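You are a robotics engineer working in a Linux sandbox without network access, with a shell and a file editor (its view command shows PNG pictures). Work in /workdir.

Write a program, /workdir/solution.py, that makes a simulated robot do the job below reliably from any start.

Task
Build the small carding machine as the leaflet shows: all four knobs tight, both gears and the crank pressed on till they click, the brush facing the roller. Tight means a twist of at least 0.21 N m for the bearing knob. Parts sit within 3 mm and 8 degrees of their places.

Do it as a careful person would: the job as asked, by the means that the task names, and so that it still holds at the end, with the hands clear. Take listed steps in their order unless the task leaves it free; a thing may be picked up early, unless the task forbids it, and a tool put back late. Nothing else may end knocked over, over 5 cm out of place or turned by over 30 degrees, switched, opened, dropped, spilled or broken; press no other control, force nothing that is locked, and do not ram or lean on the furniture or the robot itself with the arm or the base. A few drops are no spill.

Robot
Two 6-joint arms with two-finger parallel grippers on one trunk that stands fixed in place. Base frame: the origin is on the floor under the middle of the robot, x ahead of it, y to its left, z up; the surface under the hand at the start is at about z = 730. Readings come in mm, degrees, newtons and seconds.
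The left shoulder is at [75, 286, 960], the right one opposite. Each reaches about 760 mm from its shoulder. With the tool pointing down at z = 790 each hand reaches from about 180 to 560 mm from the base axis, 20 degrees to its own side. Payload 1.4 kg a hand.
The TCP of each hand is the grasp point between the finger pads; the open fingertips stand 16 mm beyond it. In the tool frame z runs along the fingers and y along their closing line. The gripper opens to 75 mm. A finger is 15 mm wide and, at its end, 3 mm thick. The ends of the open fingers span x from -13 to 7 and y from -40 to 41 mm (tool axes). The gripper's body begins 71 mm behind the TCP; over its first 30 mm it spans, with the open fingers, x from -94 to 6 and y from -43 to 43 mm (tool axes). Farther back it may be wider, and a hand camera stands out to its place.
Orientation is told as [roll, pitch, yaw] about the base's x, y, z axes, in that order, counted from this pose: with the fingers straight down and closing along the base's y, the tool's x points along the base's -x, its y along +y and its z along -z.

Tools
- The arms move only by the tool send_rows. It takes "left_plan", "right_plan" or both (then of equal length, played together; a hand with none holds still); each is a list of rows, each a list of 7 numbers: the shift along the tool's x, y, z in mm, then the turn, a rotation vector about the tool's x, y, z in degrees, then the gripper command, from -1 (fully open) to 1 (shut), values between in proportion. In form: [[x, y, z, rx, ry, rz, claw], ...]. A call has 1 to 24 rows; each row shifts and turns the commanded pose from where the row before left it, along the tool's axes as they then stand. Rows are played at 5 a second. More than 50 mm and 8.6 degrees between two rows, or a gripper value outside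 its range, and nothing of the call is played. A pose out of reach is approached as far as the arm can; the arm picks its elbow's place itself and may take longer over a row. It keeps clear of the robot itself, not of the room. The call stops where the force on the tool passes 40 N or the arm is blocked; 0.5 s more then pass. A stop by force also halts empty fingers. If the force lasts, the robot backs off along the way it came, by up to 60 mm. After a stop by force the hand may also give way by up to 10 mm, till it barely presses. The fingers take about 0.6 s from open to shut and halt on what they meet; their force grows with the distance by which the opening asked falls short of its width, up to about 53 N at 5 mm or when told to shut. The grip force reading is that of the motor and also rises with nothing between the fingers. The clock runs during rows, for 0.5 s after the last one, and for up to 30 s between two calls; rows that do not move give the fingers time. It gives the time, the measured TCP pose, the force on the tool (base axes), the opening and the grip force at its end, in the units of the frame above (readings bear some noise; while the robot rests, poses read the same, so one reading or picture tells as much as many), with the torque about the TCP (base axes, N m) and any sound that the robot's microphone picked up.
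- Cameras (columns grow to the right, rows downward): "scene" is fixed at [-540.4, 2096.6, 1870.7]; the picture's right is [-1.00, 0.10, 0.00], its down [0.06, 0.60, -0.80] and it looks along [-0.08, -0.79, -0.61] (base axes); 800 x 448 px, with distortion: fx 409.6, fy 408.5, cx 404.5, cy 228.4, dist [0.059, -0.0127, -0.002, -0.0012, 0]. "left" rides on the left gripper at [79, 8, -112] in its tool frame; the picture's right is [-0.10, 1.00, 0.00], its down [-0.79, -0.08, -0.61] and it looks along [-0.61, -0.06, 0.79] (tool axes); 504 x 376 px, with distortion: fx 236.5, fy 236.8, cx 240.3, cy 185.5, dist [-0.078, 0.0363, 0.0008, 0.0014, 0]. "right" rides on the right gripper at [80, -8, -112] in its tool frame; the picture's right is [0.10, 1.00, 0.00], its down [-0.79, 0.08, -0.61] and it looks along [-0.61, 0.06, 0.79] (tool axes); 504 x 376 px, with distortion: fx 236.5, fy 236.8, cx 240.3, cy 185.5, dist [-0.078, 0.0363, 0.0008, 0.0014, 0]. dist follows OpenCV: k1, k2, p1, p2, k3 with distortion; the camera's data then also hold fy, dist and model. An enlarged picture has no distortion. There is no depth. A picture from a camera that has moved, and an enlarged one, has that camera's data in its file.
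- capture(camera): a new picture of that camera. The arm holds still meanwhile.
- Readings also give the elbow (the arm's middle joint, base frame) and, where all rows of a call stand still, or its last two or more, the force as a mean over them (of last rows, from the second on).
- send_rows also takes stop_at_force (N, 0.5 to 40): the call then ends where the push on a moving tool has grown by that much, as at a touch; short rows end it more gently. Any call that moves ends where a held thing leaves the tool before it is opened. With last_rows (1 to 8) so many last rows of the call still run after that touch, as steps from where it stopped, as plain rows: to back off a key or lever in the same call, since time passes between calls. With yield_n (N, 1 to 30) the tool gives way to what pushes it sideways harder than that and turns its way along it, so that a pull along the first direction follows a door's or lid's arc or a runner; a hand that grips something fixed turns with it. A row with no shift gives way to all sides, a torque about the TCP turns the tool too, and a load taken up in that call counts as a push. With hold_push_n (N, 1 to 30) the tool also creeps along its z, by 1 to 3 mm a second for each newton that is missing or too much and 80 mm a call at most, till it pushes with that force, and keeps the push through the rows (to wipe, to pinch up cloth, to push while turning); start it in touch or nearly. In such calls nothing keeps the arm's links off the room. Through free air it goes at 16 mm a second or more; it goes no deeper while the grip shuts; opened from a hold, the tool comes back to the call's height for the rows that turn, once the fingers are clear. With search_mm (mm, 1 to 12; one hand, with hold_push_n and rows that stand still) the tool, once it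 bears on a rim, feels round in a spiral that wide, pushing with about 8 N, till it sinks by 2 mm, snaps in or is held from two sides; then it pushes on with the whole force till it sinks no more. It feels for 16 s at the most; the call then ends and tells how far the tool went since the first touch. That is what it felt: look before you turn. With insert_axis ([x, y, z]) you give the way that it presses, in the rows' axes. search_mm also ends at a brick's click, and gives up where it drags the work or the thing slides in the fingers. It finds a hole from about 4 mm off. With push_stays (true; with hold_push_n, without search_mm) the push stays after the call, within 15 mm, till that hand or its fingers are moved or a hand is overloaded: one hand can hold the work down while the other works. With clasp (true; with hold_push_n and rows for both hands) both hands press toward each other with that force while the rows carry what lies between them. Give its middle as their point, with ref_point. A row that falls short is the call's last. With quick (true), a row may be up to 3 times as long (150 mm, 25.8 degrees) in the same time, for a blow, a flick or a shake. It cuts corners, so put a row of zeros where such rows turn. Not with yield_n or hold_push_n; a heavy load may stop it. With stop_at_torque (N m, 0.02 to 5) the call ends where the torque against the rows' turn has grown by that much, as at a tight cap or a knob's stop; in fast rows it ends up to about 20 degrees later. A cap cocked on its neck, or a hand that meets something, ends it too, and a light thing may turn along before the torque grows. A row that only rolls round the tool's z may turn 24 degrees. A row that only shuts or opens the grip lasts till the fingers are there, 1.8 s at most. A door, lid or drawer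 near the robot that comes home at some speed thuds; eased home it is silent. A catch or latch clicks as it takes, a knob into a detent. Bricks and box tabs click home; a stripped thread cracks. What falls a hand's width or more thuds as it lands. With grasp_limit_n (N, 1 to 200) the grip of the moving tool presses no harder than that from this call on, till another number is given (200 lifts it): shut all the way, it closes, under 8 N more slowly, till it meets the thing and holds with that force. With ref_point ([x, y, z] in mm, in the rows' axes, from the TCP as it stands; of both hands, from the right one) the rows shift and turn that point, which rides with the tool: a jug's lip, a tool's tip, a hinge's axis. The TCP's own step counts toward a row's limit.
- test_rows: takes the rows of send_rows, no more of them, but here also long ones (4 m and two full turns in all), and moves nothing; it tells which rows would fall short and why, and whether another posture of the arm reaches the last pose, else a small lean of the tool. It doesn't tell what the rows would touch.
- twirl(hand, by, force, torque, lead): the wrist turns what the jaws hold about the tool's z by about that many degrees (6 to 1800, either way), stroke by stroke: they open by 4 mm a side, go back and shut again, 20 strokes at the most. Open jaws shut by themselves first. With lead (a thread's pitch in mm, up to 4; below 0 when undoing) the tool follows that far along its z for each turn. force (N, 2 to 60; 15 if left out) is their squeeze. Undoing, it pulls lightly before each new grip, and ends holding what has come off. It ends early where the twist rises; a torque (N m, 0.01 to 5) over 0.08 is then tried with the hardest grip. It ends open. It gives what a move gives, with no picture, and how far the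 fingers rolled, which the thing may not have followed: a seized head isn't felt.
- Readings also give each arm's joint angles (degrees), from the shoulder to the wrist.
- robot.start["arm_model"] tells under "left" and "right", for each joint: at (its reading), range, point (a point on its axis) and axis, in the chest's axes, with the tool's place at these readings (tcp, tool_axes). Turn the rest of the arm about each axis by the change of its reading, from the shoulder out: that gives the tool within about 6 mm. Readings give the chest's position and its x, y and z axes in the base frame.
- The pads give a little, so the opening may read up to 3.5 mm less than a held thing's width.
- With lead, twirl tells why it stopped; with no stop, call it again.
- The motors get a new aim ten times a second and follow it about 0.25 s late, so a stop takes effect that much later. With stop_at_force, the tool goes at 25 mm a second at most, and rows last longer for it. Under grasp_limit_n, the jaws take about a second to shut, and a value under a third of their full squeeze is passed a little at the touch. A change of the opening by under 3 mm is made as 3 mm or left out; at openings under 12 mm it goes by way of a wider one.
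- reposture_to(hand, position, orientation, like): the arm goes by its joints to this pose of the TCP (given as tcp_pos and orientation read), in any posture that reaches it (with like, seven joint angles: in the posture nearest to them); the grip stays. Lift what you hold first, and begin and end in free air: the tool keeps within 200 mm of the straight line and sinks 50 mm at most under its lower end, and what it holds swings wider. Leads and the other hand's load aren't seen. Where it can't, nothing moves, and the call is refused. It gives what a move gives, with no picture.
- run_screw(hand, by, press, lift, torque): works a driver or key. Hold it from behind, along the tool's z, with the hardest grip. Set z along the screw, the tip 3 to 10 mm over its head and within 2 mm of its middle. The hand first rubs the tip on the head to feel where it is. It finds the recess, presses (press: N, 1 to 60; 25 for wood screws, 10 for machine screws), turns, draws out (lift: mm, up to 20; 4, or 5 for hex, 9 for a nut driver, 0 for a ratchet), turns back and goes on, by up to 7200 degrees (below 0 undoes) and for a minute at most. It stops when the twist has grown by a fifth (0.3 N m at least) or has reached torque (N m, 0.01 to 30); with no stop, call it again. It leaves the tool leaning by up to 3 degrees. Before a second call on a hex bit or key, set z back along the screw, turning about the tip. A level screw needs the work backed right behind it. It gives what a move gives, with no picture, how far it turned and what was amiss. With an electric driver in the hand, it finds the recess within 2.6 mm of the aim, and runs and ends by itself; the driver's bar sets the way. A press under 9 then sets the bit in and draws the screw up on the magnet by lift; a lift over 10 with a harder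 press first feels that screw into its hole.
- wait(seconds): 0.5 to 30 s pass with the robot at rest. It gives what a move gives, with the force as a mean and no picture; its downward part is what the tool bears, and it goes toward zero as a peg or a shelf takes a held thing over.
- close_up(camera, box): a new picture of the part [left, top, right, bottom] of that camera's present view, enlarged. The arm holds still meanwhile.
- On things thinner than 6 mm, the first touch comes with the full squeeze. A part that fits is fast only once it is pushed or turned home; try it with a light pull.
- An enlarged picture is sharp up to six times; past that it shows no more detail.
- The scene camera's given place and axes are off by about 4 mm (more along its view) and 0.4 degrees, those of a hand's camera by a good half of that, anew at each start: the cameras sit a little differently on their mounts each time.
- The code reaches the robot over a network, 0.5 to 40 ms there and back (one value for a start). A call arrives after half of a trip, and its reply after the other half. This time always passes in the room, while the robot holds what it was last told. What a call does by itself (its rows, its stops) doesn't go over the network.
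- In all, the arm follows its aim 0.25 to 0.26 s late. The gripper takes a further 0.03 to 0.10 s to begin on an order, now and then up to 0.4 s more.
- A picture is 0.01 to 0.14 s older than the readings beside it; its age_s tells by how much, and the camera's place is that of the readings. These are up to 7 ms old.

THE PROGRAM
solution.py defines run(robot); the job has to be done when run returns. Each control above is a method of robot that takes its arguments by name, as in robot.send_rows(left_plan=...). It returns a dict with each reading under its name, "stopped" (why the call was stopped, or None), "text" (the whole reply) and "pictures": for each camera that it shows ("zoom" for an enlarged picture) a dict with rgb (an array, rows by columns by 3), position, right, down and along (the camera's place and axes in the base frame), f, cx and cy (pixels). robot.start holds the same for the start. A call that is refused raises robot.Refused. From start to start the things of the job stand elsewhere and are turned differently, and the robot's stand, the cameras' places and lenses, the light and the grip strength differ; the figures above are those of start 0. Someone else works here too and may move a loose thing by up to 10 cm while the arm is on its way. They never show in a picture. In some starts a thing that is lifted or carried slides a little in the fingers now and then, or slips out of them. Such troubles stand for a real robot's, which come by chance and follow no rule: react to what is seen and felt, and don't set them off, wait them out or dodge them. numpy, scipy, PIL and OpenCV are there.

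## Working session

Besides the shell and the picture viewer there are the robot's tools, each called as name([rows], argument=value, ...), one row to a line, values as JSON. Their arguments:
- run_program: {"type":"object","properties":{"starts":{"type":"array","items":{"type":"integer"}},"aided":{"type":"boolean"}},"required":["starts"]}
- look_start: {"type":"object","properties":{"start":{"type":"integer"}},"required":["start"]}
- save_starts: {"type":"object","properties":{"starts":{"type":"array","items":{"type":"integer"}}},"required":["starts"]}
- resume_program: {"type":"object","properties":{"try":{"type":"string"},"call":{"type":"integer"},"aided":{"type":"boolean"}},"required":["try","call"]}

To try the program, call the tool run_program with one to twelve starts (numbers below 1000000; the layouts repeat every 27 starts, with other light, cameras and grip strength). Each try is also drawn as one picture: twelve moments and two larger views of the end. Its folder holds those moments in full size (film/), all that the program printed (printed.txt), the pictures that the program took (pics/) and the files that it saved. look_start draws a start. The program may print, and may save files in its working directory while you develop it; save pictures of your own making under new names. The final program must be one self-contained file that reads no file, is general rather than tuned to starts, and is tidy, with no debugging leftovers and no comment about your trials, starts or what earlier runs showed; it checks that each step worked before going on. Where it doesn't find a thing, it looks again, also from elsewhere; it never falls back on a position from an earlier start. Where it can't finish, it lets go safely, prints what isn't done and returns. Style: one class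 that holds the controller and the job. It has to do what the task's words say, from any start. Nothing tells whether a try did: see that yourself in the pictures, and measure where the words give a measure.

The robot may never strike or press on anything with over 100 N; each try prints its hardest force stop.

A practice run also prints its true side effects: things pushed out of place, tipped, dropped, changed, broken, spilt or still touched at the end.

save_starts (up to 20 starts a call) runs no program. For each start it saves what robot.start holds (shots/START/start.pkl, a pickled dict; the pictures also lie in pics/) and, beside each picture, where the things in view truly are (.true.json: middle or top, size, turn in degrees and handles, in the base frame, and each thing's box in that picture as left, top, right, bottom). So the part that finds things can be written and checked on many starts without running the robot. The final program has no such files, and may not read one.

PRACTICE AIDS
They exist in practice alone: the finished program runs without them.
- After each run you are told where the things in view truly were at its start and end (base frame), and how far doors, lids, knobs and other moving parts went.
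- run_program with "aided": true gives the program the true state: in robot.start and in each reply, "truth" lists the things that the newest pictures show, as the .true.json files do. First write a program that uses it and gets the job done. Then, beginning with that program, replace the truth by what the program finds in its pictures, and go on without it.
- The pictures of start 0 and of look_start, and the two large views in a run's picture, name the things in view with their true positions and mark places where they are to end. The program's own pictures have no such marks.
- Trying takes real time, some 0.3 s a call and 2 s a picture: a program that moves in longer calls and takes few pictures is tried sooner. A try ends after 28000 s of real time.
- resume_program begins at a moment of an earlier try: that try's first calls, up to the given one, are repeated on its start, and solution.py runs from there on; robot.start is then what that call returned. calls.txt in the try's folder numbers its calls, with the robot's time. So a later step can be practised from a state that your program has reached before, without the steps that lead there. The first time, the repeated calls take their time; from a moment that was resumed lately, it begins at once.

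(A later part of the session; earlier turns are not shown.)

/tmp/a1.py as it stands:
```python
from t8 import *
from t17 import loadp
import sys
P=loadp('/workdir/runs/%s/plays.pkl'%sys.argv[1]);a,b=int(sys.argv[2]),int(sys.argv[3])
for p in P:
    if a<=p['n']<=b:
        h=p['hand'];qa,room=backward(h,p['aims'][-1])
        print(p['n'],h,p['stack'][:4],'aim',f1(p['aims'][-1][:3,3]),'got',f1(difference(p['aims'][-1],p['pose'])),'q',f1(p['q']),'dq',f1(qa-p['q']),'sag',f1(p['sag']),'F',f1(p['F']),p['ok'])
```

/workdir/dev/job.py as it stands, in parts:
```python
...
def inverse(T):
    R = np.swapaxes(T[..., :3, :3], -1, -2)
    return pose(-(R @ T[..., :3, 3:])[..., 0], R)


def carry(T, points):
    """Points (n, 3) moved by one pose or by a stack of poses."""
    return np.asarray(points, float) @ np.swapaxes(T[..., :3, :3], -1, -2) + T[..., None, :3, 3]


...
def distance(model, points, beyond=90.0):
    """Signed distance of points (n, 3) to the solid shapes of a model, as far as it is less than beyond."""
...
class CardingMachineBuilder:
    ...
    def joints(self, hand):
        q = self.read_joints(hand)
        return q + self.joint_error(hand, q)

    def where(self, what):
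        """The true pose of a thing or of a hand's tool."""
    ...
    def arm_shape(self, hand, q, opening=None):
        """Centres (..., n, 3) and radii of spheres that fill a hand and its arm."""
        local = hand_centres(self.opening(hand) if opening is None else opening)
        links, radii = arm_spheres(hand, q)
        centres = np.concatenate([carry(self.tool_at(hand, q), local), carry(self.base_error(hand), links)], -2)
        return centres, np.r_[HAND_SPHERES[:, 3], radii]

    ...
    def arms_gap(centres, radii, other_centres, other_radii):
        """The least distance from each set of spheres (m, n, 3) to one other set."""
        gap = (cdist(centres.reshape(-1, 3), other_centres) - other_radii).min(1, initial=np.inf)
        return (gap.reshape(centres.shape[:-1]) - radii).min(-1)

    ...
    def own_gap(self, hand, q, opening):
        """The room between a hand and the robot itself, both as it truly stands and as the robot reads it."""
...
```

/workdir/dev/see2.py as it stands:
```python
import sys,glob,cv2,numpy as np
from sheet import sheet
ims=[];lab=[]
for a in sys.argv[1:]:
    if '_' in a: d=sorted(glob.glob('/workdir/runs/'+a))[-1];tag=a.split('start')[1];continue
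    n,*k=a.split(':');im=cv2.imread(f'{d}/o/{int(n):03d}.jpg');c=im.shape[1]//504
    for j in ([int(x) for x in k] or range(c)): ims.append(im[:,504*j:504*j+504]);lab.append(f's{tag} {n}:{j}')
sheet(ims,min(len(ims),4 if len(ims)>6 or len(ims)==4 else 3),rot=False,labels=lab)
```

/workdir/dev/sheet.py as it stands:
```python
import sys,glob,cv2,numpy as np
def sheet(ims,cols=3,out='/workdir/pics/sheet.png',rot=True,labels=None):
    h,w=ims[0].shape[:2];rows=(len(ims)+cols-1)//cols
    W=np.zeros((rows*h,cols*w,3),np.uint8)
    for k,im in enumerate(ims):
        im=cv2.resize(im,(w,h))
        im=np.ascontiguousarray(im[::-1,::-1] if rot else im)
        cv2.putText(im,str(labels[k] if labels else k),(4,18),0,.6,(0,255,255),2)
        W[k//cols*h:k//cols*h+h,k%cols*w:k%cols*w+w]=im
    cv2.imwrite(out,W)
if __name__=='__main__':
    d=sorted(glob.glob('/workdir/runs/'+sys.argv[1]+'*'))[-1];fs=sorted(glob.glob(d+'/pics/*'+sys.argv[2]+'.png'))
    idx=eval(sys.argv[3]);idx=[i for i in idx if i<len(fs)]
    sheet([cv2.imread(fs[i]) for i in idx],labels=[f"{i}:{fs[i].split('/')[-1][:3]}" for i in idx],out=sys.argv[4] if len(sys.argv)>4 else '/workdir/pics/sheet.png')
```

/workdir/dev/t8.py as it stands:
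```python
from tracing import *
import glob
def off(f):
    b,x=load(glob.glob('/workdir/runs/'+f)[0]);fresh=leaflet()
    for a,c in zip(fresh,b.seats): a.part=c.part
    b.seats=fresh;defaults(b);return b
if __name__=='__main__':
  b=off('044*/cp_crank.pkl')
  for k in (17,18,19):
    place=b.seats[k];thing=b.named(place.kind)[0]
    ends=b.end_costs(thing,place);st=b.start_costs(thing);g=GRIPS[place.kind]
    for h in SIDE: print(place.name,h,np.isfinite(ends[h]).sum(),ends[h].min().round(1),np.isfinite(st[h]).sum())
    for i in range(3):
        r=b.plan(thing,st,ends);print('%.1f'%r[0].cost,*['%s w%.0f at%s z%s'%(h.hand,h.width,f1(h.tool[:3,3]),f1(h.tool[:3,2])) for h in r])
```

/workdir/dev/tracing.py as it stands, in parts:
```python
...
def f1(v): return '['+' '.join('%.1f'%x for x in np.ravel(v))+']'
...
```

View /workdir/pics/sheet.png

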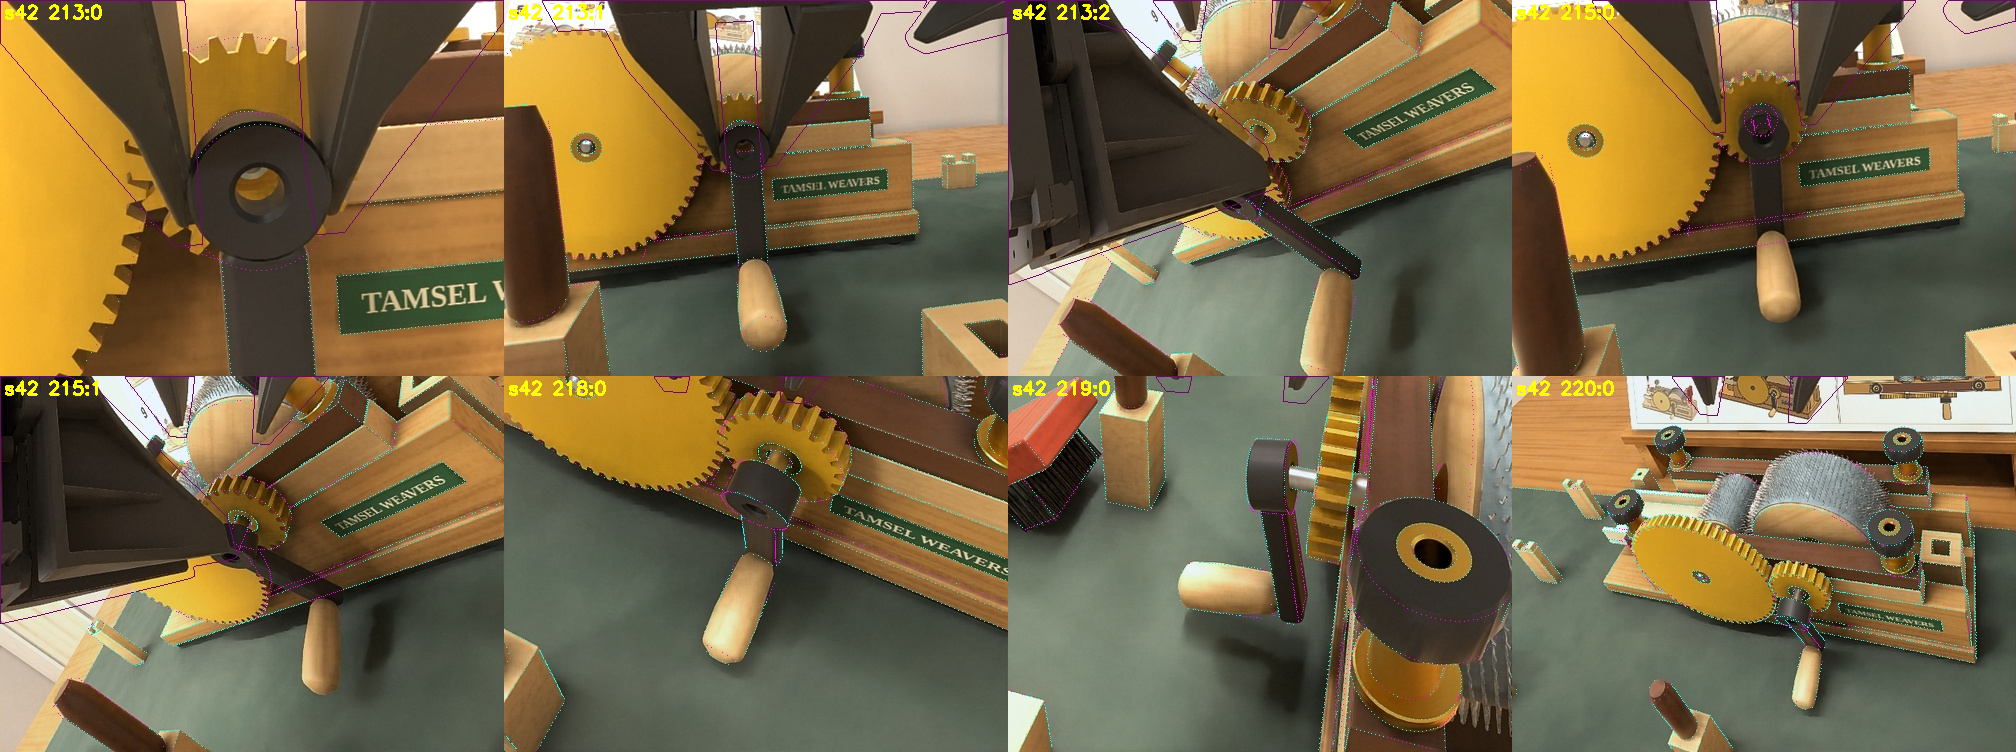

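```bash
cd /workdir; grep -n "brush" runs/056_start38/log.txt | sed -E 's/ cam (\[[^]]*\] ?)+//' | cut -c1-190 | head -30; sed -n 200,232p dev/src/f_finding.py; grep -n "TROUBLE" runs/056_start42/log.txt | head -4; n=$(grep -n "TROUBLE" runs/056_start42/log.txt | head -1 | cut -d: -f1); sed -n "$((n-22)),+45p" runs/056_start42/log.txt | grep -v "real \|CHECKPOINT\|fingers" | sed -E 's/ cam (\[[^]]*\] ?)+//' | cut -c1-170
```

```text
12:  20    30  find brush True 0.82 [486.0 -145.5 774.4] up [-0.0 -0.3 1.0]
656: 913  1435  > relocate brush
657: 913  1435   > inspect brush
658: 916  1438    look#164 r| frame 0.78/5  | brush 0.64/100 [-0.0 -0.0 -0.0 -0.0 -0.0 -0.0]
659: 918  1441    look#165 r| frame 0.00/0  | brush 0.75/209 [-0.0 -0.0 -0.0 -0.0 -0.0 0.0]
660: 918  1441    find brush True 0.72 [486.1 -146.9 773.3] up [-0.0 -0.3 1.0]
661: 918  1441   > grasp brush
664: 924  1451    look#166 r| frame 0.98/110  | brush 0.73/107 [-0.1 0.8 -0.1 0.8 0.3 -0.3]
666: 929  1455    look#167 r| frame 0.94/98  | brush 0.67/75 [-0.3 -1.0 1.1 0.3 -0.2 -0.1]
669: 933  1459    look#168 r| frame 0.98/143  | brush 0.75/53 [0.1 0.3 -2.0 0.3 -1.4 0.2]
670: 933  1459   > put_down brush
671: 936  1467    look#169 r| frame 0.73/16  | brush 0.80/52 [-0.1 0.2 -0.5 -0.1 -0.3 0.0]
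673: 938  1470    > release brush bench
899:1263  1920 > mount brush
901:1263  1920  CHECKPOINT brush
902:1263  1920  > inspect brush
904:1265  1925   look#228 r| frame 0.00/0  | brush 0.00/122 [0.0 0.0 0.0 0.0 0.0 0.0]
905:1267  1928   look#229 r| frame 0.68/46  | brush 0.01/120 [-0.0 0.0 0.0 0.0 -0.0 0.0]
906:1267  1928   find brush False 0.02 [566.6 -350.4 776.4] up [-0.2 0.1 1.0]
907:1269  1933   look#230 r| frame 0.00/0  | brush 0.02/257 [-0.0 0.0 0.0 -0.0 -0.0 0.0]
908:1271  1936   look#231 r| frame 0.95/17  | brush 0.02/257 [-0.0 0.0 0.0 -0.0 -0.0 0.0]
909:1271  1936   find brush True 0.76 [538.6 -326.7 758.1] up [-0.8 0.6 -0.0]
910:1271  1936  > inspect brush
911:1273  1942   look#232 r| frame 0.00/0  | brush 0.71/194 [-0.4 0.6 -0.3 0.8 0.3 0.2]
912:1275  1945   look#233 r| frame 0.00/0  | brush 0.89/160 [-0.1 -0.0 0.0 0.8 0.1 -0.0]
913:1275  1945   find brush True 0.77 [538.1 -326.2 758.1] up [-0.8 0.6 -0.0]
915:1275  1945  plan brush 4.1 right at[0.0 -9.2 45.7] z[0.0 0.8 -0.6]
916:1275  1945  > grasp brush
922:1285  1966    look#234 r| frame 0.87/287  | brush 0.00/0 [0.0 0.0 0.0 0.0 0.0 0.0]
923:1287  1969    look#235 l| frame 0.86/223  | brush 0.98/10 [0.0 -0.5 0.2 0.6 -0.6 -0.1]
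        maps = [self.surprise(view, without=self.with_riders(frame)) for view in views]
        poses, _ = self.evolve(nudged(last, 40 * slide * self.random.normal(size=(600, 6))), np.zeros(600),
                               lambda T: self.colour_score(frame.model, T, maps), 10 * slide, lambda T, _: T,
                               np.array([15] * 3 + [6] * 3))
        trials = [self.try_pose(frame, T, views, 4 * slide + 0.03) for T in [last, self.where(frame), *poses[:4]]]
        self.restore(max(trials, key=lambda trial: trial.evidence).state)
        self.loosen(frame, BUDGE)
        frame.checked = True
        return views

    def hands_for(self, points):
        """The free hands, the one nearest to the points first."""
        return sorted((hand for hand in SIDE if not self.arms[hand].load),
                      key=lambda hand: length(points.mean(0) - SHOULDER * [1, SIDE[hand], 1]))

    def survey(self):
        """Look over the whole bench, each round from other sides, till nothing is missing."""
        x, y = grid([-115, -40, 40, 115], [-135, -45, 45, 135])
        tiles = [(a, side * b) for side in (1, -1) for a, b in ((-90, 130), (130, 130), (130, 390), (-90, 390))]
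        views, sights = [], {tile: [] for tile in tiles}
        for _ in range(3):
            for tile in tiles:
                points = carry(self.where(self.bench), np.c_[x + tile[0], y + tile[1], 0 * x + 10])
                for hand in self.hands_for(points):
                    with contextlib.suppress(Trouble):
                        views.append(self.look_at(hand, points, (330, 400, 480), unlike=sights[tile]))
                        sights[tile].append(views[-1].sight)
                        break
            for thing in self.things:
                if thing.lost:
                    thing.checked = False
                    self.find(thing, views)
            if not any(thing.lost for thing in self.things):
85: 105   158   TROUBLE stopped in row 3 (left hand): the force on the tool passed its limit at 40 N (the readings are from after the stop)
99: 121   186   TROUBLE stopped in row 2 (left hand): the force on the tool passed its limit at 40 N (the readings are from after the stop)
459: 626   764   TROUBLE the grip on the knob missed
870:1282  1890   TROUBLE the crank is not seen in its place
  72   114   look#18 l| frame 0.00/0  | block 0.94/233 [1.1 -0.2 -0.3 0.0 0.1 0.2]
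  74   117   look#19 l| frame 0.00/0  | block 0.98/246 [0.2 -0.1 -0.6 -0.5 -0.0 -0.1]
  74   117   guises block *114.5(67.8) 42.9(23.2) 40.2(-2.7) 59.9(36.4)
  74   117   find block True 0.95 [545.1 376.3 750.4] up [-0.0 0.0 1.0]
  74   117  offset short [-65.9 -65.8] entry 47 aside [529.8 392.9]
  74   117  plan block 24.4 left at[-0.0 -33.8 7.4] z[0.0 0.8 -0.6]
  74   117  > grasp block
  78   127   settle left 1 miss [-1.2 0.5 -0.7]
  79   127   look#20 l| frame 0.81/9  | block 0.97/190 [0.2 -0.4 -0.0 0.4 -0.2 -0.3]
  81   130   settle left 2 miss [0.4 -0.0 -0.2]
  82   130   look#21 l| frame 0.92/22  | block 0.94/73 [-0.3 0.1 0.0 -0.2 0.1 0.2]
  83   131   settle left 1 miss [0.3 -0.6 -0.3]
  86   133   look#22 l| frame 0.90/22  | block 0.94/57 [0.4 -0.2 -0.5 0.1 -0.0 -0.2]
  86   133  plan block 7.2 left at[-0.2 -32.9 7.1] z[-0.0 0.8 -0.6]
  86   133  > engage block far block
  94   150   look#23 lr| frame 0.89/437  | block 0.93/160 [-0.2 -0.3 0.1 -0.3 0.0 0.4]
  97   154   settle left 3 miss [-1.0 -0.1 -2.1 -1.1 -0.1 -1.8]
 103   154   mistrust right
 103   154   mistrust left
 103   154   look#24 rrlllr| frame 0.90/948  | block 0.72/530 [-0.1 0.8 -0.3 -0.5 -0.2 -0.0]
 105   158   TROUBLE stopped in row 3 (left hand): the force on the tool passed its limit at 40 N (the readings are from after the stop)
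 105   158  > recover
 108   167   > find_frame
 110   170    look#25 r| frame 0.92/486  | block 0.00/0 [-0.0 0.0 0.0 0.0 -0.0 -0.0]
 112   172    look#26 r| frame 0.97/370  | block 0.00/0 [-0.0 -0.0 0.0 0.0 0.0 -0.0]
 112   172    frame at [-0.2 -0.2 0.1 0.1 -0.0 0.0]
 112   172  offset short [117.4 234.2] entry 47 aside [498.3 442.9]
 113   172  look#27 l| frame 0.88/181  | block 0.87/43 [0.2 -0.1 -0.1 -0.0 0.1 0.2]
 113   172  plan block 21.7 left at[0.1 32.8 6.8] z[-0.0 -0.8 -0.6]
 113   172  > engage block far block
 118   183   look#28 lr| frame 0.83/428  | block 0.75/171 [1.8 -0.9 0.2 0.1 -0.7 0.8]
 121   186   TROUBLE stopped in row 2 (left hand): the force on the tool passed its limit at 40 N (the readings are from after the stop)
 121   186  > recover
 124   194   > find_frame
 126   196    look#29 r| frame 0.91/495  | block 0.00/0 [0.0 0.0 0.0 -0.0 -0.0 -0.0]
 128   199    look#30 r| frame 0.97/368  | block 0.00/0 [-0.0 0.0 0.0 0.0 -0.0 -0.0]
 128   199    frame at [-0.2 -0.2 0.2 0.0 -0.0 -0.0]
 128   199  offset short [116.3 230.1] entry 47 aside [495.5 445.3]
```

```bash
cd /workdir/dev; export PYTHONPATH=/workdir/dev:$PYTHONPATH; python3 /tmp/a1.py 056_start42 88 106 | cut -c1-250; python3 /tmp/a1.py 056_start42 116 122 | cut -c1-250; cat > /tmp/a5.py <<'EOF'
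from t8 import *
for t in ('t1','t2'):
    b=off('056_start42/cp_%s.pkl'%t)
    for h in SIDE:
        q=b.joints(h);c,r=b.arm_shape(h,q)
        for th in b.things:
            if th.lost or th is b.arms[h].load: continue
            d=distance(th.model,carry(inverse(b.where(th)),c))-r
            if d.min()<25: print(t,h,th.kind,'%.1f'%d.min(),'sphere',d.argmin(),len(c),f1(c[d.argmin()]))
        print(t,h,'q',f1(q),'own',b.own_gap(h,q[None],20.),f1(b.reading[h+'_ft_force']))
    a,c=b.arm_shape('left',b.joints('left')),b.arm_shape('right',b.joints('right'));print('arms',b.arms_gap(a[0][None],a[1],*c))
EOF
python3 /tmp/a5.py; cd ..; python3 dev/see2.py 056_start42 23 24
```

```text
88 left ['trace', 'trace', 'glide', 'go_to'] aim [411.4 379.2 797.6] got [-4.0 0.1 -4.4 -0.3 0.7 0.1] q [-19.1 19.0 153.5 -43.8 73.9 -10.2] dq [0.3 -0.6 -0.4 0.3 0.2 0.0] sag [0.3 -0.0 -0.3 0.4 0.2 0.0] F [0.2 0.2 -3.5] True
90 left ['follow', 'go_to', 'travel', 'engage'] aim [571.8 -14.4 913.4] got [3.4 1.9 5.0 -0.2 -1.5 0.1] q [21.9 64.2 30.6 54.4 42.4 -55.2] dq [0.2 1.5 -2.2 1.8 -0.2 0.4] sag [0.0 0.0 0.0 0.0 0.0 0.0] F [-1.5 0.1 -1.4] True
91 left ['trace', 'trace', 'glide', 'go_to'] aim [572.4 -14.1 897.4] got [-2.2 2.4 -7.1 0.8 0.7 -0.1] q [22.0 64.8 35.0 51.8 42.5 -55.2] dq [0.0 -0.3 -0.5 -0.5 -0.3 0.5] sag [0.0 0.0 0.0 0.0 0.0 0.0] F [9.1 -2.8 -0.8] True
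92 right ['follow', 'go_to', 'post_watcher', 'engage'] aim [462.5 -77.2 977.4] got [-1.3 -1.5 0.1 -0.1 0.3 0.0] q [30.3 16.2 91.9 34.1 96.8 10.4] dq [0.1 0.2 -0.0 -0.4 -0.0 0.1] sag [0.0 0.0 0.0 0.0 0.0 0.0] F [-1.5 -0.9 -0.6] True
95 left ['trace', 'trace', 'glide', 'settle'] aim [576.5 -16.5 894.1] got [1.7 0.8 4.2 -0.1 -1.2 0.1] q [22.0 67.0 29.7 53.0 42.4 -54.9] dq [0.0 1.9 -3.1 2.2 -0.4 0.1] sag [0.0 0.0 0.0 0.0 0.0 0.0] F [-7.6 3.2 1.2] True
96 left ['trace', 'trace', 'glide', 'settle'] aim [574.4 -15.9 889.2] got [-1.4 1.5 -3.5 0.4 0.2 0.1] q [22.0 68.9 28.0 55.3 42.2 -54.7] dq [0.0 0.9 -2.3 0.9 -0.3 0.1] sag [0.0 1.2 -1.6 1.3 -0.1 0.2] F [4.2 -0.7 -1.0] True
97 left ['trace', 'trace', 'glide', 'settle'] aim [576.4 -16.5 893.8] got [-1.6 1.1 -4.0 0.3 0.4 0.1] q [22.1 68.7 27.8 54.9 42.2 -54.6] dq [-0.1 0.8 -2.4 1.1 -0.2 -0.0] sag [0.0 1.1 -2.1 1.2 -0.0 0.1] F [-8.1 2.4 -0.9] True
104 left ['trace', 'trace', 'glide', 'settle'] aim [576.8 -17.6 891.9] got [-10.1 5.3 -23.2 1.6 3.4 0.1] q [22.0 71.3 26.2 57.7 42.1 -55.1] dq [0.1 2.9 -10.1 3.4 -0.3 0.0] sag [0.0 1.1 -2.1 1.2 -0.0 0.1] F [-21.3 6.4 -5.8] True
105 left ['ease', 'settle', 'settle', 'engage'] aim [567.1 -13.4 870.5] got [-16.7 8.4 -29.2 2.6 5.0 0.1] q [22.0 72.2 29.3 59.4 42.3 -55.2] dq [0.1 0.1 -5.4 -0.5 -0.5 0.2] sag [0.0 1.1 -2.1 1.2 -0.0 0.1] F [8.0 -1.6 -0.8] None
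106 left ['trace', 'trace', 'glide', 'go_to'] aim [552.9 47.1 891.9] got [-0.2 0.4 -9.4 0.0 0.2 -0.2] q [16.7 68.9 26.0 71.9 40.8 -62.9] dq [0.1 0.6 -3.4 2.3 0.2 0.4] sag [0.0 1.1 -2.1 1.2 -0.0 0.1] F [-17.9 4.0 -4.8] True
116 right ['follow', 'go_to', 'post_watcher', 'engage'] aim [501.9 -86.3 1003.7] got [-1.6 -1.4 2.4 -0.2 -0.2 -0.1] q [20.3 35.1 55.4 63.5 81.8 31.6] dq [-0.0 0.5 -0.3 -0.1 -0.3 0.0] sag [0.0 0.0 0.0 0.0 0.0 0.0] F [0.8 0.8 0.9] True
119 left ['trace', 'trace', 'glide', 'settle'] aim [575.1 -17.0 894.5] got [-1.9 2.4 -2.6 -0.1 0.4 -0.2] q [22.0 70.9 22.7 58.8 42.0 -54.6] dq [0.2 4.1 -8.9 4.1 0.3 0.4] sag [0.0 0.0 0.0 0.0 0.0 0.0] F [-17.5 7.1 -4.1] True
120 left ['trace', 'trace', 'glide', 'settle'] aim [574.6 -17.2 894.8] got [-10.7 5.9 -13.2 0.9 3.0 -0.4] q [22.1 69.6 26.7 58.8 42.3 -54.6] dq [0.2 2.0 -6.1 0.6 0.5 0.6] sag [0.2 3.2 -6.8 3.3 0.4 0.2] F [-31.9 10.9 -6.6] True
121 left ['trace', 'trace', 'glide', 'settle'] aim [577.0 -17.9 898.9] got [-25.4 13.0 -51.3 3.8 9.0 -0.1] q [22.1 72.2 27.9 60.4 42.7 -54.4] dq [0.2 -2.0 -5.1 -3.0 0.0 0.4] sag [0.1 4.0 -9.0 3.7 0.4 0.3] F [6.3 -1.8 -1.3] None
122 left ['trace', 'trace', 'glide', 'go_to'] aim [545.7 -10.6 871.9] got [2.7 1.2 9.8 -0.3 -0.9 -0.0] q [22.7 66.1 32.7 58.7 43.0 -53.5] dq [0.2 0.4 1.3 -0.9 -0.0 0.3] sag [0.1 4.0 -9.0 3.7 0.4 0.3] F [9.1 -3.1 -0.3] True
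t1 left frame 12.4 sphere 4 87 [548.5 10.2 812.9]
t1 left large roller 19.1 sphere 76 87 [546.4 166.3 847.1]
t1 left chute 17.8 sphere 16 87 [551.3 20.3 823.7]
t1 left q [21.3 73.4 29.5 63.2 44.5 -57.2] own [46.] [8.0 -1.6 -0.8]
t1 right q [31.3 16.6 91.6 33.7 97.5 9.5] own [46.] [0.1 0.5 -0.2]
arms [71.51]
t2 left frame 13.6 sphere 4 87 [553.4 6.1 820.4]
t2 left q [21.6 73.5 27.9 64.3 44.9 -56.3] own [46.] [6.3 -1.8 -1.3]
t2 right q [21.4 35.4 55.2 62.8 83.0 30.7] own [46.] [0.0 0.2 0.0]
arms [62.67]
```

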